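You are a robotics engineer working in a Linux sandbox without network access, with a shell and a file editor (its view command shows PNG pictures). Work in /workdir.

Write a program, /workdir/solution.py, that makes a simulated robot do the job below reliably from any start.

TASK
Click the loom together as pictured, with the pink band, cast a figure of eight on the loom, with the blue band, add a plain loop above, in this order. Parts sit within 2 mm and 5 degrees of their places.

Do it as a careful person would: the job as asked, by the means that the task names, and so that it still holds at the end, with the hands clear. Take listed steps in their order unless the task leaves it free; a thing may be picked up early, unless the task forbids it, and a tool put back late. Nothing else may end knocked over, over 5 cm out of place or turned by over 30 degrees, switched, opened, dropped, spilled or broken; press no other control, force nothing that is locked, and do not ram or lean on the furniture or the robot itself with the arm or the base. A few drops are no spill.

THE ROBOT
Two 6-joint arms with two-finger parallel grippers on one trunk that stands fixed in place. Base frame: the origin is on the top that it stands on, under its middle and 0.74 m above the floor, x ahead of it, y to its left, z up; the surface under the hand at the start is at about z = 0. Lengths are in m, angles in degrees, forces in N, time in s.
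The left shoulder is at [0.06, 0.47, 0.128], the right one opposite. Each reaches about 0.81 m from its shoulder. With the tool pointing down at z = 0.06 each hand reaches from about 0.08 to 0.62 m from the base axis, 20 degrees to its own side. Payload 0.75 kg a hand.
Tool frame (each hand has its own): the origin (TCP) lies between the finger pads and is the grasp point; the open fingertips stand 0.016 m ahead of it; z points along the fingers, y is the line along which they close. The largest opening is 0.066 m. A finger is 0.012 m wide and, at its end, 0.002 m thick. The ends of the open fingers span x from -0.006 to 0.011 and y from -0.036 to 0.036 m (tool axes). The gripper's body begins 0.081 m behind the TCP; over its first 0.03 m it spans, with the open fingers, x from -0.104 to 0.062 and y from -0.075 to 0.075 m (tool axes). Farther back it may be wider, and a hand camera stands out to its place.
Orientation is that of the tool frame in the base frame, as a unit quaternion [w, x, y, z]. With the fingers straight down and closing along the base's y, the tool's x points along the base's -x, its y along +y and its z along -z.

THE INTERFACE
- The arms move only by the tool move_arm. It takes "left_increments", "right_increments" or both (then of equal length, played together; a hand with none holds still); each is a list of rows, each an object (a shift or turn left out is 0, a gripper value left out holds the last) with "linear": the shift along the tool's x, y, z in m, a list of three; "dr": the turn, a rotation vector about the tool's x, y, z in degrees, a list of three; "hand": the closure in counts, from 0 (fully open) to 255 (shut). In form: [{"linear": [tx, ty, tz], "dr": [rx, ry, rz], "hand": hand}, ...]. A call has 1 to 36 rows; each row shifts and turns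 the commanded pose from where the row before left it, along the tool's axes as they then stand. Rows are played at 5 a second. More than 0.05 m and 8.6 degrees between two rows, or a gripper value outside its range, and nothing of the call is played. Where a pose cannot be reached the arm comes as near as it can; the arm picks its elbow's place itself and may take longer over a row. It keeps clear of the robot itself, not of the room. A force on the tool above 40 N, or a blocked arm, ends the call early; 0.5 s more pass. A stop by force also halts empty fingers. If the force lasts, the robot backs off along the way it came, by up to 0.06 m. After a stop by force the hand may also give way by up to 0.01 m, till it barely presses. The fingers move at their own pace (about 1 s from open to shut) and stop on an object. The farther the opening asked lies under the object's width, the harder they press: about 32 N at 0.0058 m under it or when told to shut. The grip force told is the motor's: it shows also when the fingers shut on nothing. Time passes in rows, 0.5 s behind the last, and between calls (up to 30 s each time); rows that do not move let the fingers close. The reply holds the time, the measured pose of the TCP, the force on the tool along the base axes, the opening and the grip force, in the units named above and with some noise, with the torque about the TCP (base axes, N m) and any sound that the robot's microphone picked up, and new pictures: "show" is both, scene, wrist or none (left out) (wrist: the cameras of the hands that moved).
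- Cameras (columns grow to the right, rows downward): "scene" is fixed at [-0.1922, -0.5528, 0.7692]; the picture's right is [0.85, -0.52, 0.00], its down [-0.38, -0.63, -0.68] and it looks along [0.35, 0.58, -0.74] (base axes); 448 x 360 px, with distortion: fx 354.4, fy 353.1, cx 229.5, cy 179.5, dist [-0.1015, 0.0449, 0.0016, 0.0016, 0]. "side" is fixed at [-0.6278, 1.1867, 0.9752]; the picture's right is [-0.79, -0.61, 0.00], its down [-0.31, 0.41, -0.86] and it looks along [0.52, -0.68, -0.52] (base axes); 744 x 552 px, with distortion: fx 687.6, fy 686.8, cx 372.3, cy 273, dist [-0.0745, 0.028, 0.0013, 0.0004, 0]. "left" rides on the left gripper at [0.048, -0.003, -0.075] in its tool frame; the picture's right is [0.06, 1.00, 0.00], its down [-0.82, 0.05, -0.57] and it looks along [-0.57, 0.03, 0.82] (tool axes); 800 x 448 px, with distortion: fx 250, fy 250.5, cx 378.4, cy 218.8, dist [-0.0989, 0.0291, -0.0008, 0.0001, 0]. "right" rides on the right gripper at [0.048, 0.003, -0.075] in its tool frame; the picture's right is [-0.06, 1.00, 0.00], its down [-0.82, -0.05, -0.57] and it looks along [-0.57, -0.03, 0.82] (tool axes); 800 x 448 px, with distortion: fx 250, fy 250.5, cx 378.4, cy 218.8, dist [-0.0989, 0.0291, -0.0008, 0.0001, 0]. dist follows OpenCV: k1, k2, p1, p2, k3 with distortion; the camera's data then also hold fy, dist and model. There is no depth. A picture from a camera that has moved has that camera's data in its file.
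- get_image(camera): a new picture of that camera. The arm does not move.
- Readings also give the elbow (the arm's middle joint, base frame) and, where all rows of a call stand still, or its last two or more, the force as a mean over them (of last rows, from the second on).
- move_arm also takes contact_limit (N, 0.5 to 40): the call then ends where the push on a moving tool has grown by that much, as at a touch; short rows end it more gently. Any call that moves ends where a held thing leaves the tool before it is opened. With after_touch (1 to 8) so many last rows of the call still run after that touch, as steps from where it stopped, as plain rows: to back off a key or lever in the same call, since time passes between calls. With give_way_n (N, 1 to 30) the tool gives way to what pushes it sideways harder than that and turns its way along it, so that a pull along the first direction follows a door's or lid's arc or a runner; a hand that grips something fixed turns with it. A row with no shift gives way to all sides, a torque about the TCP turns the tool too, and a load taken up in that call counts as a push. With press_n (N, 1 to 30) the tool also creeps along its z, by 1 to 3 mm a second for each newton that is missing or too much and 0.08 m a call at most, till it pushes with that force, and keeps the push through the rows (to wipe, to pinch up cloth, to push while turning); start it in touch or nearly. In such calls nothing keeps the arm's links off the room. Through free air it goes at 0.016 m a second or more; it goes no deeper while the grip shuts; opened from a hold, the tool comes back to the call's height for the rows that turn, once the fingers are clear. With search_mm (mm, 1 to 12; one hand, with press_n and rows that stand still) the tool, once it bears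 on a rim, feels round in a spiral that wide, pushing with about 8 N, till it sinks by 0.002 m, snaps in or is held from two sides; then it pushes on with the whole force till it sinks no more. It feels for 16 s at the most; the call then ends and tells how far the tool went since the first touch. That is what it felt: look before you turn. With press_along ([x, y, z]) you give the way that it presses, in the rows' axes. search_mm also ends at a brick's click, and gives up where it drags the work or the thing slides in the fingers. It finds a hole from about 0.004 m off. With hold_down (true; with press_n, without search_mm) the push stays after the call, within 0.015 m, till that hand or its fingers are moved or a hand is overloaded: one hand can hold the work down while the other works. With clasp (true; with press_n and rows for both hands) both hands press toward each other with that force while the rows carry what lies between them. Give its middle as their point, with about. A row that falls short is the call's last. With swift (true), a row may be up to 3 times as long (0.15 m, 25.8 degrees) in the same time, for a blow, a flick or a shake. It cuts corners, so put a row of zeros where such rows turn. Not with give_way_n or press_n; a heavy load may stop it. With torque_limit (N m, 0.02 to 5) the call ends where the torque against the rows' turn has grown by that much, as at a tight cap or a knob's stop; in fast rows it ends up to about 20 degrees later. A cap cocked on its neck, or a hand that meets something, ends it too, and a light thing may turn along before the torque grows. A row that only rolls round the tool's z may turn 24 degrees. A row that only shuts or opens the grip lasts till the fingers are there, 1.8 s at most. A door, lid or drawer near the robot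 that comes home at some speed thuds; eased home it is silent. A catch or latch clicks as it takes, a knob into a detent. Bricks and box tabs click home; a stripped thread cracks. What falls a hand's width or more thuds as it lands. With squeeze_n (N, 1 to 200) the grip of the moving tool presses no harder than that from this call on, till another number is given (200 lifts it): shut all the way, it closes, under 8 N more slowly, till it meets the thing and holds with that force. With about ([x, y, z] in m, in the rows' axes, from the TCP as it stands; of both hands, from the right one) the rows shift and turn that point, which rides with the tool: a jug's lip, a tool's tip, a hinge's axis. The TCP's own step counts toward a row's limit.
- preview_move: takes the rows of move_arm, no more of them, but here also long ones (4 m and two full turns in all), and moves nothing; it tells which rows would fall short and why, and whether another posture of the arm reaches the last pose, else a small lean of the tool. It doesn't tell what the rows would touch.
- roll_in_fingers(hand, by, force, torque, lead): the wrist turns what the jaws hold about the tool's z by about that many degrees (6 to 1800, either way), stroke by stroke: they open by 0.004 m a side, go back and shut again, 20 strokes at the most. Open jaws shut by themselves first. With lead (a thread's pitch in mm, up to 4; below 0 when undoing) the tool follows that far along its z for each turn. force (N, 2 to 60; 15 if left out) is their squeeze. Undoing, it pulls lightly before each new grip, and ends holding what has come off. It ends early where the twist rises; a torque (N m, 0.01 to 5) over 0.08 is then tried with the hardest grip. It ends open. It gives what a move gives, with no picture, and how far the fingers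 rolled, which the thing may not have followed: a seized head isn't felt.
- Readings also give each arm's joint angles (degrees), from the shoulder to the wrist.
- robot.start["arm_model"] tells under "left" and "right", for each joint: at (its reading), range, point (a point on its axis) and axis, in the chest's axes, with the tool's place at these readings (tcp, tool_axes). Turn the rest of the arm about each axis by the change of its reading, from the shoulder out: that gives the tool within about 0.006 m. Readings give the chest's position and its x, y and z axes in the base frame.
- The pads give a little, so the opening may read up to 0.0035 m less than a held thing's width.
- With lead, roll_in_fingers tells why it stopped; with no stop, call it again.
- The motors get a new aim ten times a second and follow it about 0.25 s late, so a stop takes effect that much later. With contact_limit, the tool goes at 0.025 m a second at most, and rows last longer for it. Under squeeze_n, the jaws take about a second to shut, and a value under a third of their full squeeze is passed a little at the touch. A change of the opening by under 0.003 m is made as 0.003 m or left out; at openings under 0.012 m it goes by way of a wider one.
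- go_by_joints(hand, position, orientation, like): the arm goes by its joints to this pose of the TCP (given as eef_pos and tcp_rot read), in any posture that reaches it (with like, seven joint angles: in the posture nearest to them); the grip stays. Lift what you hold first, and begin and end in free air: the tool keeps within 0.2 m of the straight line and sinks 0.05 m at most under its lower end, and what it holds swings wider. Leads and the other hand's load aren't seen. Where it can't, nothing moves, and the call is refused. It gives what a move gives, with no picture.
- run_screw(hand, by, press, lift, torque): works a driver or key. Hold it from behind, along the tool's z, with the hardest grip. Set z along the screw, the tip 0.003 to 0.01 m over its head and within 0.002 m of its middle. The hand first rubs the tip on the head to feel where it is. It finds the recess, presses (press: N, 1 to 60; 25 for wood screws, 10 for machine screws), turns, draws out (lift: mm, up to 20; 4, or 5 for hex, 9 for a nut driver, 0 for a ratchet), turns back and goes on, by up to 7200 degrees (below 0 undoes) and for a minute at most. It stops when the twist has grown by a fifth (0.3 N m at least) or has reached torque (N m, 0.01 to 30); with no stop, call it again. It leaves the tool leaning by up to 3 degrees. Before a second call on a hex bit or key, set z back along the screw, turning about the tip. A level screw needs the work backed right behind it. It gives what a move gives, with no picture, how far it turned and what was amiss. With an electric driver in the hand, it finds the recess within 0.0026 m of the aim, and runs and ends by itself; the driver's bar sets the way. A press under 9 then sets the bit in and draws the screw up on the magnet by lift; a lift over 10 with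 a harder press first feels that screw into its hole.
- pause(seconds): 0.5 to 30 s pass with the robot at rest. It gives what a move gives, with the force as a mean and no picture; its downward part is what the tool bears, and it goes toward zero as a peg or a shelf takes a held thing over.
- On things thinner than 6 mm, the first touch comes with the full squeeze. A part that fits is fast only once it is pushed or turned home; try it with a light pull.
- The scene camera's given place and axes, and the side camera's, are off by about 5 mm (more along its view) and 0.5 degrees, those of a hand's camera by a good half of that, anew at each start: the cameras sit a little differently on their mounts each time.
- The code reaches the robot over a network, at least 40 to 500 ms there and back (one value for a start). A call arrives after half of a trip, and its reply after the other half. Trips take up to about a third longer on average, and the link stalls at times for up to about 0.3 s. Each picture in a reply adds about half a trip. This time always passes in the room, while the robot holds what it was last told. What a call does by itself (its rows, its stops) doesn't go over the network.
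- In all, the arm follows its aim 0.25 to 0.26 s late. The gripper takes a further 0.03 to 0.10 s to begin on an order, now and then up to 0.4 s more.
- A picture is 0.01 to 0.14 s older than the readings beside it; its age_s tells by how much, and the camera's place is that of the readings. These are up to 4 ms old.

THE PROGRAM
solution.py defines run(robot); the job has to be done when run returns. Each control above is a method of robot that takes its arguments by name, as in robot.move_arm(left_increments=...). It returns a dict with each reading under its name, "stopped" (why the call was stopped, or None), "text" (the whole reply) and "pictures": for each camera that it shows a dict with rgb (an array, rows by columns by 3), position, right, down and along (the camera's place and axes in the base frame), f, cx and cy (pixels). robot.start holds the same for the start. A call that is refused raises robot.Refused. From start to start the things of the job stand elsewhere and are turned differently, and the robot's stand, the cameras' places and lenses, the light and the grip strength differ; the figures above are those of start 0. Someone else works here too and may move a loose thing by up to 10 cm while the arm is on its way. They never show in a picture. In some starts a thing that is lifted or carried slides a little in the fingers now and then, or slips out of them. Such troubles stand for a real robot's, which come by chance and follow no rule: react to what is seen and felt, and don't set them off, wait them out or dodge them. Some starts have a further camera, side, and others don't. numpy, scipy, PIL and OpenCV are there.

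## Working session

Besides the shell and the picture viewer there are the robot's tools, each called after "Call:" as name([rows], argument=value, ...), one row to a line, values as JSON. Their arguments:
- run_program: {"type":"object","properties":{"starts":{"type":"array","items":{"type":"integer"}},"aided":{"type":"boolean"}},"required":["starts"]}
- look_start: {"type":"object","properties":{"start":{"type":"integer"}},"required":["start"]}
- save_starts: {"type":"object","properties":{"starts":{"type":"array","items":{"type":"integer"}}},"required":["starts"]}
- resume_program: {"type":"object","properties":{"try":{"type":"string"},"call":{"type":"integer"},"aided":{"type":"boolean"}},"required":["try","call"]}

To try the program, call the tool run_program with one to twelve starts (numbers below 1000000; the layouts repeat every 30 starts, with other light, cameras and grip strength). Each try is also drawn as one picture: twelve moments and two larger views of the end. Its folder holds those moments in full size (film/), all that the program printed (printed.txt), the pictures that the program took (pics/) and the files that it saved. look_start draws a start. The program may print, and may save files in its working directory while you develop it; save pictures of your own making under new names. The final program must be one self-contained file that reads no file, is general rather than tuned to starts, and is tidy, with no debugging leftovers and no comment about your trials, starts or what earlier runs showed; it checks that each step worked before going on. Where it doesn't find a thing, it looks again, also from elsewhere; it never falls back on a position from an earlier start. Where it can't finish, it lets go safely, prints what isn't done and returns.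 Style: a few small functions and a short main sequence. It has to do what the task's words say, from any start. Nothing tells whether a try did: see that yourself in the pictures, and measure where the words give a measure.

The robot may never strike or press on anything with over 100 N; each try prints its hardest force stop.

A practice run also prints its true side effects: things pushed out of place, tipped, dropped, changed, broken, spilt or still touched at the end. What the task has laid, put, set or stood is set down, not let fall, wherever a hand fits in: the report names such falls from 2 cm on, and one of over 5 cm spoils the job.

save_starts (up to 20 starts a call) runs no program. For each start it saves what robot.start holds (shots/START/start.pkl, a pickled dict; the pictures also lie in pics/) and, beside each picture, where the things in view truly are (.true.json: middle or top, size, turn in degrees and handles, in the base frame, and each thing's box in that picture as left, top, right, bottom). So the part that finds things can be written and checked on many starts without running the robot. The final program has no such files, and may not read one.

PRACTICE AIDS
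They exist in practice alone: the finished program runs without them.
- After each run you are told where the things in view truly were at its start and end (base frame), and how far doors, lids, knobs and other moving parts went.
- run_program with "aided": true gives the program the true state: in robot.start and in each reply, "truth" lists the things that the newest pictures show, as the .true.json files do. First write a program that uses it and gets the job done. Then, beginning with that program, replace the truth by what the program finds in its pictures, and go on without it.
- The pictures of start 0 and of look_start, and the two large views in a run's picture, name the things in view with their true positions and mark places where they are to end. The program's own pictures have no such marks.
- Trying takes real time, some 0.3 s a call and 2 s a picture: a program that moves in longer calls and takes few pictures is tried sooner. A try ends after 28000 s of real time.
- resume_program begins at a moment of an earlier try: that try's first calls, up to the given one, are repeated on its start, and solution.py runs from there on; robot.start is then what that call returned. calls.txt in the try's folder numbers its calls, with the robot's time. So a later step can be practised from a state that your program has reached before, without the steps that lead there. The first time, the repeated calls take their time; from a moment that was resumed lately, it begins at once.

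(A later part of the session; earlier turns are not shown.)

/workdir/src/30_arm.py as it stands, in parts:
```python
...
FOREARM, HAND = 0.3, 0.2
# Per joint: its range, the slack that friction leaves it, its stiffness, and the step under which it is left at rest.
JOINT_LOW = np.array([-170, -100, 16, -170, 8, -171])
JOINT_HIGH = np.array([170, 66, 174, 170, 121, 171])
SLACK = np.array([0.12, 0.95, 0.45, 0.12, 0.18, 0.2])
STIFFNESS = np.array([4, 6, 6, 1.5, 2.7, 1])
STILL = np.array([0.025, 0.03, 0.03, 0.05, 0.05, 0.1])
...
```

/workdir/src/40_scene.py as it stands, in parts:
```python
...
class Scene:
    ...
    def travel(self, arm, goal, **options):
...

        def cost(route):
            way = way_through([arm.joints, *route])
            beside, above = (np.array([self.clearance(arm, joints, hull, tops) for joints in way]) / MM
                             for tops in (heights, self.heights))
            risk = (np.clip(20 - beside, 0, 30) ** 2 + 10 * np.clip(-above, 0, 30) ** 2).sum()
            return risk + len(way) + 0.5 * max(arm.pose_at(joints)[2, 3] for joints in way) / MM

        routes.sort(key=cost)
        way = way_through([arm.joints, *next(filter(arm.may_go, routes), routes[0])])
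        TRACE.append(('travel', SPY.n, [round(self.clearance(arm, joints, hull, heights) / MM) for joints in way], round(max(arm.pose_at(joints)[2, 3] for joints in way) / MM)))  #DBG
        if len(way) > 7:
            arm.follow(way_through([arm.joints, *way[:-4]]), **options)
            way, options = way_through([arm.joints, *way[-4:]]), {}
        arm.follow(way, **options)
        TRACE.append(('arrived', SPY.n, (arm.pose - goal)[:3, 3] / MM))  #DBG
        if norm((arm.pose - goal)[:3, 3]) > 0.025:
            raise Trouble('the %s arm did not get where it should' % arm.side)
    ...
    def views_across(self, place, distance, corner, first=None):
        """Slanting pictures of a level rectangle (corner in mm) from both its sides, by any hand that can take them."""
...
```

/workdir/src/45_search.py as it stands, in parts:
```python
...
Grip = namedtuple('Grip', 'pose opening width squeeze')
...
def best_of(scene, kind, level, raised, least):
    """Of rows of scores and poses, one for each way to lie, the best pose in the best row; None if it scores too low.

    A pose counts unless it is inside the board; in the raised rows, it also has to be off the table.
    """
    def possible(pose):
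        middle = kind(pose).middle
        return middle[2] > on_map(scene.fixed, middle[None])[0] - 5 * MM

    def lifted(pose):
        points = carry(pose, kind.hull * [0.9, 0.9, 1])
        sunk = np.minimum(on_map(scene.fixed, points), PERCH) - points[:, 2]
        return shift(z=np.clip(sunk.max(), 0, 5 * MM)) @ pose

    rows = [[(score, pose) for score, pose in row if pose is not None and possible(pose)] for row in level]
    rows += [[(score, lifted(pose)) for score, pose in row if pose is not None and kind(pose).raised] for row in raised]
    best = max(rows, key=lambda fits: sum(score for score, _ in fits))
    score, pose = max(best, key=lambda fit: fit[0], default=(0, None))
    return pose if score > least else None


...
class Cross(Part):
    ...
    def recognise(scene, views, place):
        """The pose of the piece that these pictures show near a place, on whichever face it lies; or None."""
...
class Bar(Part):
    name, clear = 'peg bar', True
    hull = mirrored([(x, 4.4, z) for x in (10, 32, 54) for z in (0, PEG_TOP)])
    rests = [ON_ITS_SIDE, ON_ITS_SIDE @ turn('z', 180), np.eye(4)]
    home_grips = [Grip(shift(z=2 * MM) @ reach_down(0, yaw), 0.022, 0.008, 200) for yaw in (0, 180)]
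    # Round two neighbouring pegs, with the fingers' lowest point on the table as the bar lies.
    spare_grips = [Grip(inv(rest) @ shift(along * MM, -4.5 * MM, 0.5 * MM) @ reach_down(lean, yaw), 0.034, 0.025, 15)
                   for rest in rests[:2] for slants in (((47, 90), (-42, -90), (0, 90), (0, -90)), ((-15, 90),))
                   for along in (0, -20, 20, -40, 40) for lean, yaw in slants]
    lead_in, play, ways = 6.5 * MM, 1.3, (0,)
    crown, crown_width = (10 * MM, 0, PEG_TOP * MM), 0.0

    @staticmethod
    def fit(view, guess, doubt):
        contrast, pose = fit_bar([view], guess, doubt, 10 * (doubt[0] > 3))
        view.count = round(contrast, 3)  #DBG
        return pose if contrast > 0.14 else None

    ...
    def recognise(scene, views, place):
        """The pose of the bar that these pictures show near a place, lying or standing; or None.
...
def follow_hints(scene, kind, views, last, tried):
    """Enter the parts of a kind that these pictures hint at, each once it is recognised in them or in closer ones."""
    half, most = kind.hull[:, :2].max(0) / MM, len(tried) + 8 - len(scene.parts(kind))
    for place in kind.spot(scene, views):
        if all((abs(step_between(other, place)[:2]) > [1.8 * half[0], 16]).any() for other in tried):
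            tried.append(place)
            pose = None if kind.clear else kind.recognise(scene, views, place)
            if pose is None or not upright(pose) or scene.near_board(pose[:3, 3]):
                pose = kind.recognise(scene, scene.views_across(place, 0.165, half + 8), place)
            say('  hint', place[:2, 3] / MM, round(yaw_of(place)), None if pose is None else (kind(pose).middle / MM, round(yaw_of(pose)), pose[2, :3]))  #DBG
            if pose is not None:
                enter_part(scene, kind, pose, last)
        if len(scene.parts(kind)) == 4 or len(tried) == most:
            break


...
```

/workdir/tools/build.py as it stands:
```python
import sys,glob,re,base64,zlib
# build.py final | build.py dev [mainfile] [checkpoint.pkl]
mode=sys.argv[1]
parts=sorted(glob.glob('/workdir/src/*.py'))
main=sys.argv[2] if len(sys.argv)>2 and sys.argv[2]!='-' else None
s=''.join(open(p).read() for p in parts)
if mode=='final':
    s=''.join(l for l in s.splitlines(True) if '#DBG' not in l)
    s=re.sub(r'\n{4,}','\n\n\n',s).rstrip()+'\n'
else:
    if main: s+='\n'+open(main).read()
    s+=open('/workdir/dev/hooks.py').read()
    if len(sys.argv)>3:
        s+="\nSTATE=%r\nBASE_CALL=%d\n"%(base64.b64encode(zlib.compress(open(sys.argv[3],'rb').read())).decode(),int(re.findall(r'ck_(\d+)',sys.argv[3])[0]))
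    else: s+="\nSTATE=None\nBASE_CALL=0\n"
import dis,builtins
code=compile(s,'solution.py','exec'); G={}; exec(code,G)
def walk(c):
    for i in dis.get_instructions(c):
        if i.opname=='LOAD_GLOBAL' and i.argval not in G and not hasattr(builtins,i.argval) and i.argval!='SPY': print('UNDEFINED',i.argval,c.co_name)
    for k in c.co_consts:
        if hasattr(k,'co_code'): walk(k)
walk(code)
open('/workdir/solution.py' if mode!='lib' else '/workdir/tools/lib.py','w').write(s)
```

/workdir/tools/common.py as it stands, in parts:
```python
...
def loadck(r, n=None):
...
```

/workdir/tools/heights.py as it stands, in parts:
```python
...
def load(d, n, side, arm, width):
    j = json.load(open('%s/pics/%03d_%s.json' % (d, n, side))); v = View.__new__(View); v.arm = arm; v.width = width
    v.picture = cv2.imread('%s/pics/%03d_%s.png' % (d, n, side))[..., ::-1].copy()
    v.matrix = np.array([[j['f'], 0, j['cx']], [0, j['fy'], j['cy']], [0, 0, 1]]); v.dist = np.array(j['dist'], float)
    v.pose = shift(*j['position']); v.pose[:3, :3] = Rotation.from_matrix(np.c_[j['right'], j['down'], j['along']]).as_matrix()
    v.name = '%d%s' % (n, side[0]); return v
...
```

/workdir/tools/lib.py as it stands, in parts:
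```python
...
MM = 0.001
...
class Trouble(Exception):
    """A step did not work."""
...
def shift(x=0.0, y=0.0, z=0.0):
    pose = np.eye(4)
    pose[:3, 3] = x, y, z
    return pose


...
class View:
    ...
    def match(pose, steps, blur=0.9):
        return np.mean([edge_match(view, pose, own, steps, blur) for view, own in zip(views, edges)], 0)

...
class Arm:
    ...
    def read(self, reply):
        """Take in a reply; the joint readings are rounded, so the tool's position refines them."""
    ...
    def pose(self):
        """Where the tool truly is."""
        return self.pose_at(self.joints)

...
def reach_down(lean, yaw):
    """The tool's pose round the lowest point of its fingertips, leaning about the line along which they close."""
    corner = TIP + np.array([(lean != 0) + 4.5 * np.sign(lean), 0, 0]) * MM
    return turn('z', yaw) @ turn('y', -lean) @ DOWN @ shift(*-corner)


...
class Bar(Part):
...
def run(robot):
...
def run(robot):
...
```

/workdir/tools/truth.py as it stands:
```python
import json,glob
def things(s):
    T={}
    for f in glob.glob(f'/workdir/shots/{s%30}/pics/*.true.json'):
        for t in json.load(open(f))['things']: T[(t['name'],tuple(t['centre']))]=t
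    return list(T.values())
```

View /workdir/v/a.png

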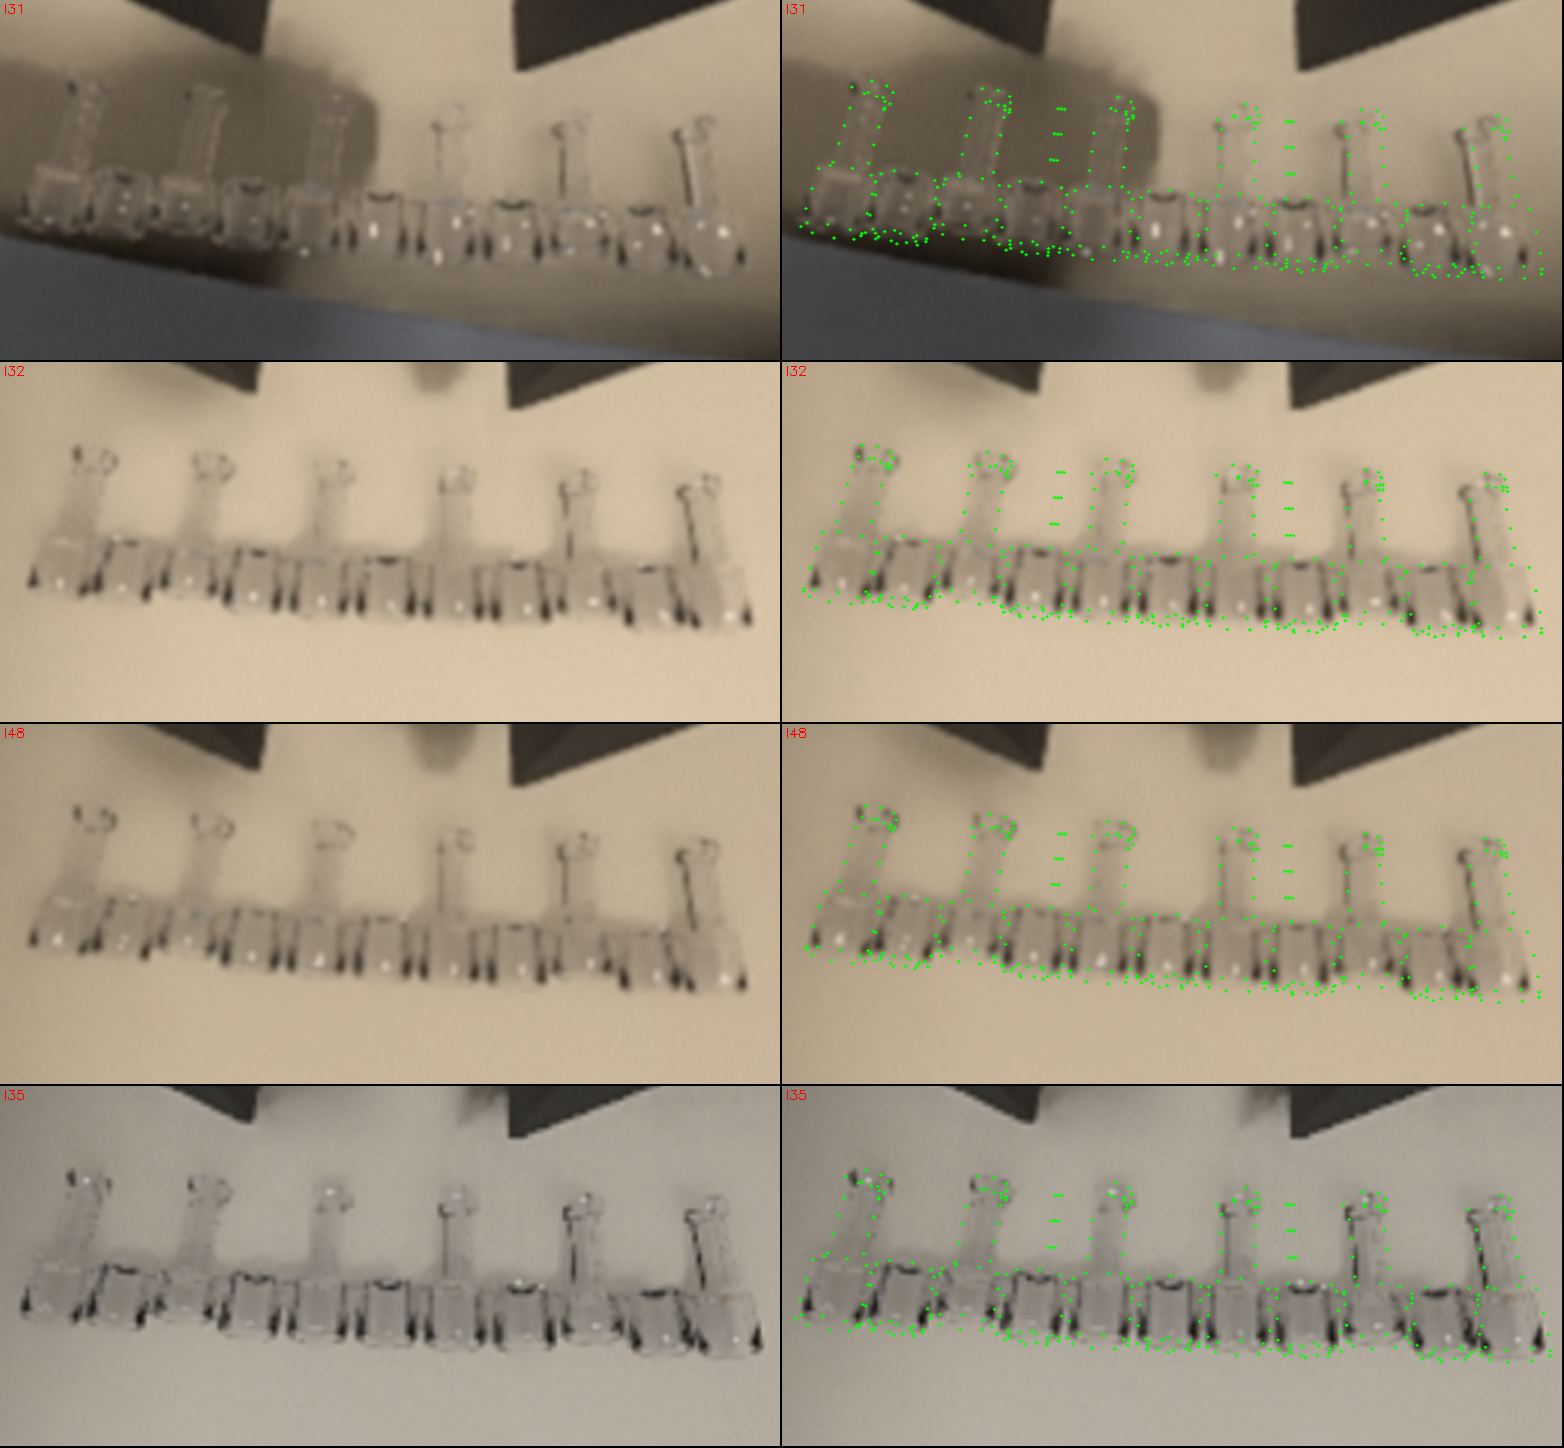

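```bash
cd /workdir; cat > tools/t111.py <<'E'
from common import *
import re
rows=[]
for f in sorted(glob.glob('/workdir/runs/0[5-9]*_start*/dbg.txt')):
    T=open(f).read().split('\n'); run=f.split('/')[-2]; log=None
    if int(run[:3])<55: continue
    for i,l in enumerate(T):
        m=re.match(r'peg bar ([23]) (\w+) .* tilt (\S+) J3 (\S+) (\d+)',l)
        if not m or float(m[3])!=0: continue
        blk=[]
        for k in T[i+1:]:
            if not k.startswith(' ') or 'ck ' in k: break
            blk.append(k)
        num=lambda s:[float(x) for x in re.findall(r'-?\d+\.\d*',s)]
        d=[num(k.split('[',1)[1]) for k in blk if k.startswith('  down')]
        g=[num(k) for k in blk if k.startswith('  gripped')]
        loc=[k.split()[1] for k in blk if k.startswith('  located')]
        if not(d and g and loc): continue
        try:
            log=log or pickle.load(open(os.path.dirname(f)+'/log.pkl','rb'))
            v=[x for x in log['views'] if x['name']==loc[0]][0]
            cks=sorted(int(x.split('_')[-1][:-4]) for x in glob.glob(os.path.dirname(f)+'/ck_*.pkl'))
            sc=loadck(run,max(c for c in cks if c<=int(m[5])))
        except Exception as e: continue
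        tool0=v['pose']@inv(v['arm']['mount'])
        part=min((p for p in sc.loose if isinstance(p,Bar)),key=lambda p:norm(p.middle-tool0[:3,3]))
        s=round(float(tool0[:3,0]@part.pose[:3,2]))
        rows.append((s,run,m[2],round(float(np.r_[d[0][:2],0]@part.pose[:3,2]),1),d[0][2],g[0][0], np.round(v['arm']['mount'][:3,3]/MM,1).tolist()))
for r in sorted(rows): print(*r)
E
cd tools; python t111.py
```

```text
-1 055_start15 left 0.0 7.61 0.0 [45.7, -0.6, -77.6]
-1 055_start15 left 0.2 -0.37 0.0244 [45.7, -0.6, -77.6]
-1 055_start23 left -0.2 0.52 0.0244 [46.6, -5.5, -73.8]
-1 055_start29 left -1.0 0.02 0.0238 [48.0, -3.0, -76.4]
-1 057_start101 left -0.3 8.07 0.0239 [48.1, -3.9, -75.9]
-1 063_start103 left -0.1 0.59 0.0243 [49.8, -1.9, -75.3]
-1 063_start105 left -0.8 7.27 0.0 [45.8, -0.5, -74.6]
-1 063_start105 left -0.0 -0.17 0.0239 [45.8, -0.5, -74.6]
-1 086_start161 left -1.3 0.39 0.0235 [51.9, -3.2, -72.9]
-1 086_start161 left -0.9 7.76 0.0 [51.9, -3.2, -72.9]
-1 086_start163 left -0.5 0.02 0.0242 [51.8, -4.2, -79.7]
-1 086_start165 left -1.6 8.08 0.0 [51.0, -3.1, -75.5]
-1 086_start165 left -1.1 -0.73 0.024 [51.0, -3.1, -75.5]
-1 086_start165 left -0.6 8.13 0.0 [51.0, -3.1, -75.5]
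-1 086_start165 left 0.2 8.02 0.0 [51.0, -3.1, -75.5]
0 063_start104 right 0.0 0.56 0.0241 [46.5, 2.7, -72.9]
1 055_start15 left 0.7 -0.54 0.0244 [45.7, -0.6, -77.6]
1 055_start23 left -1.0 -0.04 0.0244 [46.6, -5.5, -73.8]
1 055_start23 left 0.7 0.44 0.0241 [46.6, -5.5, -73.8]
1 055_start24 right 0.7 -0.83 0.0243 [49.0, 5.1, -78.0]
1 055_start25 left 0.2 0.2 0.0243 [43.6, -3.9, -69.7]
1 055_start25 left 0.6 0.17 0.0241 [43.6, -3.9, -69.7]
1 055_start27 left -0.3 0.48 0.0244 [45.5, -0.5, -73.2]
1 055_start28 left -0.8 -0.04 0.0 [47.1, -3.5, -72.9]
1 055_start29 left -0.7 0.46 0.0242 [48.0, -3.0, -76.4]
1 055_start29 left -0.3 0.23 0.0242 [48.0, -3.0, -76.4]
1 057_start100 left -0.2 -0.06 0.0244 [46.1, -4.0, -72.9]
1 057_start100 left 0.1 -0.76 0.024 [46.1, -4.0, -72.9]
1 057_start101 left -0.3 7.35 0.0328 [48.1, -3.9, -75.9]
1 063_start103 left 0.2 -0.23 0.0243 [49.8, -1.9, -75.3]
1 063_start105 left -0.4 0.31 0.0243 [45.8, -0.5, -74.6]
1 063_start106 left -0.1 0.3 0.0244 [50.4, -6.0, -78.1]
1 063_start107 left 0.1 -0.56 0.0241 [47.2, -3.8, -75.6]
1 063_start109 left -0.6 0.02 0.0242 [48.2, -3.9, -75.5]
1 063_start109 left 0.3 -0.1 0.0244 [48.2, -3.9, -75.5]
1 085_start152 left 0.2 0.41 0.0244 [46.3, -2.6, -74.9]
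1 085_start154 left 0.1 -0.21 0.0242 [49.0, -4.9, -75.6]
1 085_start154 left 1.2 -0.06 0.0243 [49.0, -4.9, -75.6]
1 085_start156 left 0.2 0.54 0.0244 [47.1, -0.5, -69.1]
1 085_start156 left 0.2 0.57 0.0244 [47.1, -0.5, -69.1]
1 085_start157 right 0.6 0.13 0.0243 [48.6, 1.7, -77.0]
1 085_start158 right 1.1 -1.12 0.0241 [48.5, 3.8, -79.1]
1 085_start159 left -0.5 0.37 0.0242 [48.9, -3.3, -75.9]
1 085_start159 left -0.2 -0.44 0.0242 [48.9, -3.3, -75.9]
1 086_start160 left -0.6 0.49 0.0244 [45.4, 1.0, -73.3]
1 086_start163 left 1.1 -0.08 0.0242 [51.8, -4.2, -79.7]
1 086_start165 left 0.0 -0.01 0.0242 [51.0, -3.1, -75.5]
1 086_start166 left 0.0 -0.1 0.0244 [47.1, -5.1, -71.4]
1 086_start167 left -0.3 -0.28 0.0244 [43.4, -3.4, -69.8]
1 086_start169 left -0.0 0.27 0.0241 [48.1, -2.9, -72.3]
1 086_start169 left 0.8 0.32 0.0241 [48.1, -2.9, -72.3]
1 086_start169 right -0.2 -0.83 0.0041 [47.2, 5.5, -73.8]
1 086_start169 right 0.5 0.41 0.0041 [47.2, 5.5, -73.8]
1 086_start169 right 1.3 4.04 0.0241 [47.2, 5.5, -73.8]
```

```bash
cd /workdir; cat > tools/t112.py <<'E'
from common import *
import re,ast
for lean,yaw in ((47, 90), (-42, -90), (0, 90), (0, -90),(-15,90)):
    p=inv(Bar.rests[0]) @ shift(0, -4.5 * MM, 0.5 * MM) @ reach_down(lean, yaw); print(lean,yaw,p[:3,0].round(2),p[:3,2].round(2))
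from truth import things
rows=[]
for f in sorted(glob.glob('/workdir/runs/0[5-9]*_start*/dbg.txt')):
    run=f.split('/')[-2]
    if int(run[:3])<55: continue
    T=open(f).read().split('\nfound')
    if len(T)<2: continue
    T=T[0].split('\n'); bars=[t['centre'] for t in things(int(run.split('start')[1])) if t['name']=='peg bar']
    for a,b in zip(T,T[1:]):
        m=re.match(r"  recognise (\[.*?\]) (\[\[.*\]\]) (\[.*\])$",a)
        if not m or not b.startswith('  hint'): continue
        try: S=np.array(ast.literal_eval(m[2]),float)
        except Exception: continue
        if S.shape[0]!=5 or S.size==0: continue
        xy=np.array([float(x) for x in re.findall(r'-?\d+\.?\d*',b.split(']')[0])])
        real=min(norm(np.array(c[:2])/MM-xy) for c in bars)
        rows.append((run,real,S))
print(len(rows))
for name,f in (('sum',lambda S:S.sum(1)),('sq',lambda S:(S*abs(S)).sum(1)),('max',lambda S:S.max(1))):
    for runs in ('old','086'):
        R=[r for r in rows if r[1]<25 and (r[0][:3]=='086')==(runs=='086')]
        print(name,runs,len(R),'row counts',np.bincount([int(f(r[2]).argmax()) for r in R],minlength=5))
for r in rows:
    if r[1]<25 and (r[2].sum(1).argmax()>2 or r[2].max()<0.25): print(r[0],round(r[1]),r[2].tolist())
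print('junk max',np.sort([r[2].max() for r in rows if r[1]>=40])[::-1][:15])
E
cd tools; python t112.py
```

```text
47 90 [-0.   -0.71  0.71] [ 0.   -0.71 -0.71]
-42 -90 [-0.    0.64 -0.77] [-0.   -0.77 -0.64]
0 90 [-0.    0.03  1.  ] [ 0.   -1.    0.03]
0 -90 [-0.   -0.03 -1.  ] [ 0.   -1.    0.03]
-15 90 [-0.    0.29  0.96] [-0.   -0.96  0.29]
193
sum old 124 row counts [121   1   0   0   2]
sum 086 40 row counts [38  0  1  0  1]
sq old 124 row counts [122   0   0   0   2]
sq 086 40 row counts [39  0  1  0  0]
max old 124 row counts [123   0   0   0   1]
max 086 40 row counts [39  0  1  0  0]
055_start23 5 [[0.18, 0.21], [0.16, 0.16], [0.07, 0.16], [0.02, 0.16], [0.14, 0.15]]
055_start25 4 [[0.23, 0.09], [0.1, 0.07], [0.06, 0.05], [0.09, 0.17], [0.09, 0.11]]
063_start103 3 [[0.24, 0.13], [0.12, 0.12], [0.12, 0.12], [0.08, 0.1], [0.1, 0.09]]
063_start104 4 [[0.01, 0.08], [0.01, 0.09], [0.02, 0.01], [0.03, 0.04], [0.03, 0.1]]
063_start109 3 [[0.21, 0.18], [0.08, 0.11], [0.04, 0.11], [0.04, 0.08], [0.07, 0.09]]
084_start143 6 [[0.16, 0.21], [0.07, 0.18], [0.07, 0.18], [0.05, 0.2], [0.2, 0.19]]
085_start156 2 [[0.09, 0.21], [0.16, 0.15], [0.13, 0.16], [0.09, 0.15], [0.1, 0.17]]
085_start156 3 [[0.23, 0.19], [0.12, 0.14], [0.08, 0.14], [0.14, 0.08], [0.06, 0.09]]
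085_start156 6 [[0.19, 0.22], [0.06, 0.17], [0.06, 0.17], [0.08, 0.1], [0.08, 0.11]]
086_start167 2 [[0.17], [0.15], [0.14], [0.13], [0.14]]
086_start167 1 [[0.35, 0.12], [0.16, 0.06], [0.11, 0.03], [0.05, 0.31], [0.21, 0.27]]
086_start169 1 [[0.23, 0.13], [0.09, 0.2], [0.08, 0.19], [-0.01, 0.1], [-0.02, 0.13]]
junk max [0.31 0.2  0.18 0.15 0.15 0.14 0.14 0.13 0.13 0.12 0.12 0.12 0.12 0.11 0.1 ]
```

```bash
cd /workdir; python - <<'E'
import re
def sub(f,a,b):
    s=open(f).read(); assert s.count(a)==1,(f,a,s.count(a)); open(f,'w').write(s.replace(a,b))
sub('src/30_arm.py','''# Per joint: its range, the slack that friction leaves it, its stiffness, and the step under which it is left at rest.
JOINT_LOW = np.array([-170, -100, 16, -170, 8, -171])
JOINT_HIGH = np.array([170, 66, 174, 170, 121, 171])
''','''# Per joint: its range, the slack that friction leaves it, its stiffness, and the step under which it is left at rest.
# The first joint's range is cut, so that the hand never swings out past the table's side.
JOINT_LOW = np.array([-40, -100, 16, -170, 8, -171])
JOINT_HIGH = np.array([140, 66, 174, 170, 121, 171])
''')
sub('src/40_scene.py','''            risk = (np.clip(20''','''            if above.min() < min(above[0], above[-1], 0) - 20:
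                return np.inf
            risk = (np.clip(20''')
sub('src/40_scene.py','''        routes.sort(key=cost)
''','''        costs = [cost(route) for route in routes]
        routes = [routes[index] for index in np.argsort(costs, kind='stable') if costs[index] < np.inf]
        if not routes:
            raise Trouble('the %s arm has no clear way' % arm.side)
''')
sub('src/45_search.py','''    spare_grips = [Grip(inv(rest) @ shift(along * MM, -4.5 * MM, 0.5 * MM) @ reach_down(lean, yaw), 0.034, 0.025, 15)
                   for rest in rests[:2] for slants in (((47, 90), (-42, -90), (0, 90), (0, -90)), ((-15, 90),))
                   for along in (0, -20, 20, -40, 40) for lean, yaw in slants]
''','''    spare_grips = [Grip(inv(rest) @ shift(x * MM, -y * MM, 0.5 * MM) @ reach_down(lean, yaw), 0.034, 0.025, 15)
                   for rest in rests[:2]
                   for slants in (((47, 90, 4.5), (-42, -90, 4.5), (0, 90, 4.5), (0, -90, 6.5)), ((-15, 90, 4.5),))
                   for x in (0, -20, 20, -40, 40) for lean, yaw, y in slants]
''')
sub('src/45_search.py','sum(score for score, _ in fits)','sum(score ** 2 for score, _ in fits)')
sub('src/45_search.py','''                pose = kind.recognise(scene, scene.views_across(place, 0.165, half + 8), place)
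''','''                pose = kind.recognise(scene, scene.views_across(place, 0.165, half + 8), place)
            if pose is None and len(tried) <= 4:
                pose = kind.recognise(scene, scene.views_across(place, 0.125, half + 8), place)
''')
E
cat > /tmp/tr.py <<'E'
import pickle,glob,numpy as np
n=0
for d in sorted(glob.glob('runs/0[5-8]*_start*/log.pkl')):
    if int(d[5:8])<55: continue
    L=pickle.load(open(d,'rb'))
    for t in L['trace']:
        if t[0]=='travel':
            n+=1; c=t[2]
            if min(c)<min(c[0],c[-1],0)-10: print(d[5:17],t[1],min(c),c[0],c[-1])
    J=[c[2][s+'_joint angles'][0] for c in L['calls'] for s in('left','right') if s+'_joint angles' in c[2]]
    if J and (min(J)<-25 or max(J)>130): print('  J1',d,min(J),max(J))
print(n)
E
python /tmp/tr.py; cat /tmp/ease.py; cat src/60_bands.py
```

```text
063_start103 176 -833 -817 -759
063_start103 182 -847 -740 194
  J1 runs/063_start103/log.pkl -2.1 142.4
  J1 runs/063_start104/log.pkl -30.4 102.6
086_start167 268 -933 205 -885
086_start167 271 -867 -818 -849
086_start167 276 -901 -854 -763
086_start167 281 -898 -779 216
086_start167 331 -835 -814 66
086_start167 336 -825 79 49
086_start167 342 -788 49 75
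086_start167 427 -792 106 95
086_start167 444 -841 -12 -812
086_start167 478 -872 152 -769
086_start167 484 -896 -802 68
086_start167 540 -818 51 -606
086_start167 546 -816 -604 148
086_start167 1209 -708 146 81
  J1 runs/086_start167/log.pkl -161.3 162.1
4272
import glob,pickle,numpy as np
np.set_printoptions(precision=1,suppress=True,linewidth=200)
class U(pickle.Unpickler):
    def find_class(s,m,n):
        try: return super().find_class(m,n)
        except Exception: return type(n,(),{})
R=[]
for f in sorted(glob.glob('runs/063*/log.pkl')+glob.glob('runs/085*/log.pkl')):
    C=U(open(f,'rb')).load()['calls']
    for i,(k,kw,o) in enumerate(C):
        if 'heard: snap' in o.get('text',''):
            side='left' if 'left_increments' in kw else 'right'
            js=[j for j in range(i+1,min(i+6,len(C)-1)) if 'hand' in C[j][1].get(side+'_increments',[{}])[0]]
            if js and js[0]==i+3:
                g=lambda n:np.array(C[n][2].get(side+'_mean force',C[n][2][side+'_wrist_force']))[2]
                p=lambda n:np.array(C[n][2][side+'_eef_pos'])*1e3
                R.append([C[i][2][side+'_width']*1e3,C[i][2][side+'_joint angles'][3],g(i),g(i+1),g(i+2),g(i+3),p(i+2)[2]-p(i)[2],p(i+3)[2]-p(i+2)[2],np.linalg.norm((p(i+3)-p(i+2))[:2])])
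R=np.array(R); print(len(R))
for name,S in (('cross',R[R[:,0]>10]),('bar',R[R[:,0]<10])):
    print(name,len(S))
    for lo,hi in ((-9,4),(4,6),(6,8),(8,10),(10,13),(13,30)):
        T=S[(S[:,4]>=lo)&(S[:,4]<hi)]
        if len(T): print(lo,hi,len(T),T.mean(0),'max shove',T[:,8].max().round(1),'max lift',T[:,6].max().round(1),'max F after',T[:,5].max())
want=np.r_[R[:,2]/2-1.5,R[:,3]/2-1.5]; got=np.r_[R[:,2]-R[:,3],R[:,3]-R[:,4]]
print('gain first',np.percentile((got/want)[:len(R)],[0,5,25,50,75,95,100])); print('second',np.percentile((got/want)[len(R):][want[len(R):]>1.5],[0,5,25,50,75,95,100])); print('min force',R[:,3:5].min(0))


# ---------------------------------------------------------------- the bands

# How a band shows in a picture's tints, whether it is crossed, and how far down the pegs it goes (mm).
Band = namedtuple('Band', 'name shade crossed depth')
PINK = Band('pink band', lambda blue, magenta: np.minimum(-blue / 0.3, magenta / 0.5), True, 11)
BLUE = Band('blue band', lambda blue, magenta: np.minimum((blue - 0.55) / 0.4, (0.25 - magenta) / 0.2), False, 6)
RING, RING_MIDDLE, PINCH = 8.3 * MM, 15 * MM, 3.7 * MM
SEAT, ROW = 13.6 * MM, 16.7 * MM


class Missing(Trouble):
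    """A band is not where it should be."""


def band_colour(view, band, points):
    """How clearly a picture shows the band's colour at these rows of points: 1 fully, 0 hardly, less not at all."""
    return sample(np.float32(np.clip(band.shade(*view.tints()), -1.5, 1)), view.project(points))


def pinch(scene, arm, ring, yaws=(90, -90), heights=(0, 0.05)):
    """A tool pose at the top of a standing ring, whose axis is its frame's x; yaws of 90 take it by its faces."""
    for bend, lean, yaw in product((60, 45, 30), (0, 12, 24, 36, -12, -24), yaws):
        pose = ring @ turn('x', lean) @ shift(z=RING - PINCH) @ turn('z', yaw) @ DOWN @ shift(*-TIP)
        if all(scene.allows(arm, shift(z=z) @ pose, margin=4) for z in heights) and arm.solve(pose)[2] > bend:
            return shift(z=heights[0]) @ pose
    raise Trouble('the band stand is out of reach')


def find_ring(view, band, ring, along):
    """The frame of the ring whose upper half a picture shows in the stand, up to so many mm along it from a guess."""
    arc = carry(turn('y', 90), circle(0, 7.9, 0, 40)[10:31])
    places = np.mgrid[-5:5.1:0.25, -along:along + 0.1:0.5, :1].reshape(3, -1).T * MM
    scores = band_colour(view, band, carry(ring, places[:, None] + arc)).mean(1)
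    scores -= np.median(scores)
    say('  ring', view.name, round(scores.max(), 2), places[scores > 0.85 * scores.max()].mean(0) / MM)  #DBG
    if scores.max() < 0.3:
        raise Missing('the %s was not seen in the stand' % band.name)
    return ring @ shift(*places[scores > 0.85 * scores.max()].mean(0))


def take_band(scene, arm, band, first_look):
    """Find a band in the stand by its colour, from its side and then edge on; pinch its top and lift it out."""
    ring, arm.load = scene.board @ shift(STAND, 0, RING_MIDDLE), NOTHING
    for yaws, height, along in ((*first_look, 45), ((90, -90), 0.025, 0)):
        scene.travel(arm, pinch(scene, arm, ring, yaws, [height]), opening=0.03)
        ring = find_ring(arm.look(), band, ring, along)
    arm.grip(0.014)
    descend(arm, pinch(scene, arm, ring))
    arm.grip(0)
    arm.load = TIP[None] + [0, 0, 2 * RING]
    rise(arm, 0.04)


class Casting:
    """The last two pegs of a row: one hand casts on them, leaning outward, while the other watches along the row.

    Places are in mm from the top of the inner peg: x toward the outer peg, y aside and z up.
    """

    def __init__(self, scene, arm, row, lean, spin, twist):
        self.scene, self.arm, self.watcher = scene, arm, scene.arms[arm.sign > 0]
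        self.pegs = scene.board @ flat(row, 0.09 * arm.sign, 90 * arm.sign, SEAT + PEG_TOP * MM)
        self.lean, self.spin, self.twist = lean, spin, twist

    def tool(self, x, y, z, twisted):
        place = shift(x * MM, y * MM, z * MM)
        return self.pegs @ place @ self.lean @ turn('z', 90 + self.spin + twisted * self.twist) @ DOWN @ shift(*-TIP)

    def is_possible(self):
        stops = [(3, 30, 0), (40, 20, 0), (40, -12, 0), (21, 2, 0.33)]
        stops += [(x, z, 1 - roll) for x, z, roll in stops[::-1]]
        poses = [self.tool(x, 0, z, roll) for x, z, roll in stops]
        return (all(self.scene.allows(self.arm, pose, margin=4) for pose in poses)
                and abs(np.diff([self.arm.solve(pose)[5] for pose in poses])).max() < 90
                and self.viewpoint() is not None and self.scene.permits(self.arm, poses))

    def viewpoint(self):
        """A pose of the watching hand with its camera over the row, clear of the casting hand."""
        sights = carry(self.pegs, np.array([[x, y, 0] for x in (-10, 28) for y in (-10, 10)]) * MM)
        hull = np.r_[HAND_HULL, finger_points(FULL_OPEN)]
        for back, tilt, yaw in product((0.03, 0.045, 0.06), (20, 35, 50, 5), (180, 160, 200, 135, 225, 90, 270)):
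            eye = shift(-back, 0, 0.11) @ turn('y', -tilt) @ turn('z', yaw) @ DOWN
            place = eye @ shift(*-self.watcher.mount[:3, 3])
            if (carry(place, hull)[:, 0].max() < -0.015 and self.scene.allows(self.watcher, self.pegs @ place, 0.02, 4)
                    and self.watcher.sees(self.pegs @ place, sights).all()):
                return self.pegs @ place
        return None

    def steer(self, stops, within=1.0):
        for stop in stops:
            self.arm.move(self.tool(*stop), stride=0.005)
            self.arm.settle(self.tool(*stop), within, max(within, 1.0), 4)
            say('    steer', np.round(stop, 1), (inv(self.pegs) @ self.arm.pose - inv(self.pegs) @ self.tool(*stop))[:3, 3] / MM, self.arm.force)  #DBG

    def sides(self, view, band, x, z):
        """How far the band reaches toward -y and +y where it passes a place along the row; zeros if it does not."""
        points = np.moveaxis(np.mgrid[x - 0.5:x + 0.6:0.5, -15:15:0.2, z:z + 0.5][..., 0], 0, -1)
        colour = band_colour(view, band, carry(self.pegs, points * MM)).clip(0).mean(0)
        asides = points[0, colour > max(0.2, 0.4 * colour.max()), 1]
        if x in (-2, 3.5, 15.5, 17, 20, 31): say('    sides', view.name, band.name, x, z, round(colour.max(), 2), asides[[0, -1]] if len(asides) else None)  #DBG
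        return asides[[0, -1]] * [-1, 1] if len(asides) else np.zeros(2)

    def centred(self, sides, lever):
        """The y for the fingertips that centres a band with these sides, if they move lever times as far as it."""
        return carry(inv(self.pegs) @ self.arm.pose, TIP)[1] / MM + lever * (sides[0] - sides[1]) / 2

    def is_hooked(self, view, band, z):
        """Whether the band passes round the inner peg, and crosses itself beyond it if it should."""
        widths = np.array([self.sides(view, band, x, z).sum() for x in range(5, 15)])
        arcs = np.array([circle(0, 3.4, height, 24)[8:17] for height in np.arange(0, -16, -0.5)])
        behind = band_colour(view, band, carry(self.pegs, arcs)).clip(0).mean(1).max()
        say('    hooked', view.name, band.name, z, round(float(behind), 2), widths)  #DBG
        if band.crossed:
            return behind > 0.2 and ((widths > 0) & (widths < 3.8)).any()
        return np.sort(widths)[1] > 7.5

    def is_on(self, band):
        """Whether the band lies round both pegs; in doubt, the board is sighted for another look."""
        z = -0.8 * band.depth
        for _ in range(2):
            view = sight_board(self.scene, self.watcher)
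            sides = self.sides(view, band, 15.5, z)
            if self.is_hooked(view, band, z) and sides.min() > 1.8 and sides.sum() > 6:
                return True
        return False

    def draw_out(self, band, before, after):
        """Hang the held ring on the inner peg, roll the hand and stretch the ring past the outer peg."""
        self.steer([(3, 0, 30, before), (3, 0, 14, before)])
        sides = self.sides(sight_board(self.scene, self.watcher), band, -2, 9)
        if not sides.any():
            raise Missing('the %s was not seen in the fingers' % band.name)
        aside = self.centred(sides, 1) * (sides.sum() > 10)
        rolls = np.linspace(before, after, 4 if band.crossed else 1)
        self.steer([(1, aside, 3, before), (10, aside / 2, 3, before), *((18, 0, 4, roll) for roll in rolls),
                    (27, 0, 3.5, after)], 1.2)

    def sink(self, x, y, depth, roll):
        """Lower the fingertips behind the outer peg, swaying the lower strand and then the upper one off its cap.

        Tells whether they got down.
        """
        for sway, z in ((0.4, 2.5), (0.4, -1), (0.4, -3), (-2.3, -3.5), (2.3, -5), (0, -depth / 2 - 3), (0, -depth)):
            self.steer([(x, y + sway * (2 * roll - 1), z, roll)], 0.75)
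            if self.arm.force[2] > 2 * TOUCH:
                return False
        return True

    def lower(self, band, roll):
        """Centre the stretched band and lower it over the outer peg; tells whether it went round both."""
        x, bias = 27.0, 0.0
        for _ in range(4):
            view = self.watcher.look()
            sides = self.sides(view, band, 20, 2)
            if sides.sum() < 7 or not self.sides(view, band, 3.5, -3).any():
                return False
            y = self.centred(sides, 1.35) + bias
            if self.sink(x, y, band.depth, roll):
                view = self.watcher.look()
                sides = self.sides(view, band, 17, -0.8 * band.depth)
                if sides.min() > 3.1:
                    return self.is_hooked(view, band, -0.8 * band.depth)
                bias += 0.7 * np.sign(sides[0] - sides[1])
            else:
                x += 1.5
            self.steer([(x, y, 2.5, roll)])
        return False

    def slip_off(self, aside, z, roll, by):
        """Go aside and roll that way, by so much or as far as the wrist can, so that a band is pulled off a corner."""
        for share in (1, 0.8, 0.6, 0.4, 0.2, 0):
            stop = 33, aside, z, roll + np.sign(aside) * share * by
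            pose = self.tool(*stop)
            if self.scene.allows(self.arm, pose, 0.008) and abs(self.arm.solve(pose) - self.arm.joints)[5] < 100:
                break
        self.steer([stop], 2.0)

    def release(self, band, roll):
        """Open the fingers and draw them back; a band that clings to a corner of theirs is slipped off it."""
        self.arm.grip(0.004)
        self.arm.load = NOTHING
        for aside, by in ((8, 0.25), (11, 0.33), (14, 0.42), (14, 0.5)):
            self.steer([(37, 0, -band.depth, roll)], 2.0)
            sides = self.sides(self.watcher.look(), band, 31, -band.depth)
            if not sides.any():
                break
            self.slip_off(aside if sides[0] > sides[1] else -aside, -max(band.depth, 9), roll, by)
        self.steer([(40, 0, 20, roll)], 3.0)

    def lay(self, band):
        """Cast the band that the hand holds, and let go of it; every third attempt starts from the other roll."""
        self.scene.travel(self.arm, self.tool(3, 0, 30, 0))
        sight_board(self.scene, self.arm)
        self.scene.travel(self.watcher, self.viewpoint(), opening=FULL_OPEN)
        checkpoint(self.scene, 'band in hand')  #DBG
        for before in (0, 0, 1) * 3:
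            after = before ^ band.crossed
            self.draw_out(band, before, after)
            if self.lower(band, after):
                return self.release(band, after)
            self.steer([(28, 0, 4, after), (24, 0, 30, after)], 2.0)
        raise Trouble('the %s did not go round the pegs' % band.name)


def choose_casting(scene):
    """The most even way to cast at the loom's right end, where the pegs' caps overhang against the band's pull."""
    leans = [turn('z', heading) @ turn('y', slant) for heading, slant in ((0, 45), (15, 43), (25, 42))]
    turns = (0, -180), (15, -180), (-15, -165), (-15, -150), (30, -180)
    for lean, (spin, twist), row in product(leans, turns, (ROW, -ROW)):
        casting = Casting(scene, scene.arms[1], row, lean, spin, twist)
        if casting.is_possible():
            return casting
    raise Trouble('no two pegs are within reach')


def cast(scene, band):
    """Take a band from the stand and lay it round the two pegs; if it is missed, look for it from elsewhere."""
    scene.map_parts()
    scene.casting = casting = scene.casting or choose_casting(scene)
    say(band.name, casting.arm.side, casting.spin, casting.twist, (inv(scene.board) @ casting.pegs)[:2, 3] / MM); EXTRA['A'] = casting.pegs  #DBG
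    for first_look in (((180, 0), 0.045), ((0, 180), 0.06), ((180, 0), 0.03)):
        with suppress(Missing):
            scene.make_way(casting.arm)
            take_band(scene, casting.arm, band, first_look)
            casting.lay(band)
            if casting.is_on(band):
                return
            raise Trouble('the %s does not lie as it should' % band.name)
    raise Trouble('the %s could not be taken from the stand' % band.name)
```

```bash
cd /workdir; cp -r src src_bak15; python tools/build.py dev -
```

```text
(no output)
```

Call:
run_program(starts=[167,165,161])

```text
start 167: the program ran to its end; ended at 1863 s after 1145 calls; force stops 0; side effects: none; picture: runs/087_start167/film.png
truly, at the start (base frame, m): cross piece middle [0.071, 0.085, 0.005], turned 94.0 degrees; cross piece middle [0.219, -0.256, 0.005], turned -50.0 degrees; cross piece middle [0.031, -0.282, 0.005], turned -73.0 degrees; cross piece middle [0.196, -0.378, 0.005], turned -141.0 degrees; peg bar middle [0.132, 0.283, 0.004], turned 33.0 degrees; peg bar middle [-0.116, 0.087, 0.004], turned 135.0 degrees; peg bar middle [0.302, 0.151, 0.004], turned 79.0 degrees; peg bar middle [0.274, 0.042, 0.004], turned 169.0 degrees; pink band middle [0.245, -0.054, 0.015]; loom board middle [0.135, -0.08, 0.009], turned -90.0 degrees; blue band middle [0.245, -0.106, 0.015]; leaflet middle [0.453, 0.086, 0.133], turned -92.0 degrees; cast-on chart middle [0.399, -0.3, 0.089], turned -90.0 degrees
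truly, at the end (base frame, m): cross piece middle [0.135, -0.11, 0.019], turned 90.0 degrees; cross piece middle [0.135, -0.17, 0.019], turned -90.0 degrees; cross piece middle [0.135, 0.01, 0.019], turned -90.0 degrees; cross piece middle [0.135, -0.05, 0.019], turned -90.0 degrees; peg bar middle [0.152, -0.14, 0.026], turned -90.0 degrees; peg bar middle [-0.116, 0.087, 0.004], turned 135.0 degrees; peg bar middle [0.118, -0.02, 0.026], turned -90.0 degrees; peg bar middle [0.152, -0.02, 0.026], turned -90.0 degrees; loom board middle [0.135, -0.08, 0.009], turned -90.0 degrees; cast-on chart middle [0.399, -0.3, 0.089], turned -90.0 degrees; notebook middle [0.435, -0.64, 0.007], turned -82.0 degrees
TROUBLE 581 a cross piece was not where it had been w=0.0661
Stopped, as no peg bar is within reach. Not done: peg bar 4, the pink figure of eight, the blue loop.
cpu 168 calls 1145 t 1855

start 165: the program ran to its end; ended at 1864 s after 1267 calls; force stops 0; side effects: none; picture: runs/087_start165/film.png
truly, at the start (base frame, m): cross piece middle [0.139, -0.165, 0.005], turned 12.0 degrees; cross piece middle [0.216, -0.316, 0.005], turned 180.0 degrees; cross piece middle [0.076, -0.178, 0.005], turned -95.0 degrees; cross piece middle [0.279, -0.195, 0.005], turned -50.0 degrees; peg bar middle [0.026, 0.167, 0.004], turned -11.0 degrees; peg bar middle [0.268, 0.194, 0.004], turned -93.0 degrees; peg bar middle [0.251, 0.404, 0.004], turned 135.0 degrees; peg bar middle [0.123, -0.062, 0.004], turned -85.0 degrees; pink band middle [0.295, 0.046, 0.015]; loom board middle [0.185, 0.02, 0.009], turned -90.0 degrees; blue band middle [0.295, -0.006, 0.015]; leaflet middle [0.489, 0.265, 0.133], turned -85.0 degrees; cast-on chart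 middle [0.449, -0.2, 0.089], turned -90.0 degrees
truly, at the end (base frame, m): cross piece middle [0.185, 0.05, 0.019], turned 90.0 degrees; cross piece middle [0.185, 0.11, 0.019], turned -89.0 degrees; cross piece middle [0.185, -0.01, 0.019], turned -90.0 degrees; cross piece middle [0.185, -0.07, 0.019], turned -90.0 degrees; peg bar middle [0.168, -0.04, 0.026], turned -90.0 degrees; peg bar middle [0.202, 0.08, 0.026], turned -90.0 degrees; peg bar middle [0.202, -0.04, 0.026], turned -90.0 degrees; peg bar middle [0.168, 0.08, 0.026], turned -90.0 degrees; pink band middle [0.202, -0.081, 0.025]; loom board middle [0.185, 0.02, 0.009], turned -90.0 degrees; blue band middle [0.202, -0.08, 0.029]; notebook middle [0.485, -0.54, 0.007], turned -82.0 degrees; leaflet middle [0.489, 0.265, 0.133], turned -85.0 degrees; cast-on chart middle [0.449, -0.2, 0.089], turned -90.0 degrees
TROUBLE 916 a peg bar was not where it had been w=0.0660
cpu 92 calls 1267 t 1864

start 161: the program ran to its end; ended at 1224 s after 927 calls; force stops 0; side effects: none; picture: runs/087_start161/film.png
truly, at the start (base frame, m): cross piece middle [-0.006, -0.332, 0.005], turned -10.0 degrees; cross piece middle [0.227, -0.297, 0.005], turned -65.0 degrees; cross piece middle [0.278, -0.406, 0.005], turned 163.0 degrees; cross piece middle [0.264, -0.111, 0.005], turned -173.0 degrees; peg bar middle [0.288, 0.113, 0.004], turned 154.0 degrees; peg bar middle [0.04, 0.122, 0.004], turned 10.0 degrees; peg bar middle [0.146, 0.218, 0.004], turned 180.0 degrees; peg bar middle [0.221, 0.324, 0.004], turned -3.0 degrees; pink band middle [0.295, -0.004, 0.015]; loom board middle [0.185, -0.03, 0.009], turned -90.0 degrees; blue band middle [0.295, -0.056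, 0.015]; cast-on chart middle [0.449, -0.25, 0.089], turned -90.0 degrees; leaflet middle [0.503, 0.145, 0.133], turned -90.0 degrees; notebook middle [0.485, -0.59, 0.007], turned -82.0 degrees
truly, at the end (base frame, m): cross piece middle [0.185, -0.12, 0.019], turned -90.0 degrees; cross piece middle [0.185, 0.0, 0.019], turned -90.0 degrees; cross piece middle [0.185, 0.06, 0.019], turned 90.0 degrees; cross piece middle [0.185, -0.06, 0.019], turned -90.0 degrees; peg bar middle [0.168, 0.03, 0.026], turned -90.0 degrees; peg bar middle [0.168, -0.09, 0.026], turned -90.0 degrees; peg bar middle [0.202, 0.03, 0.026], turned -90.0 degrees; peg bar middle [0.202, -0.09, 0.026], turned -90.0 degrees; pink band middle [0.202, -0.131, 0.026]; loom board middle [0.185, -0.03, 0.009], turned -90.0 degrees; blue band middle [0.202, -0.13, 0.03]; cast-on chart middle [0.449, -0.25, 0.089], turned -90.0 degrees; notebook middle [0.485, -0.59, 0.007], turned -82.0 degrees; leaflet middle [0.503, 0.145, 0.133], turned -90.0 degrees
cpu 77 calls 927 t 1224
```

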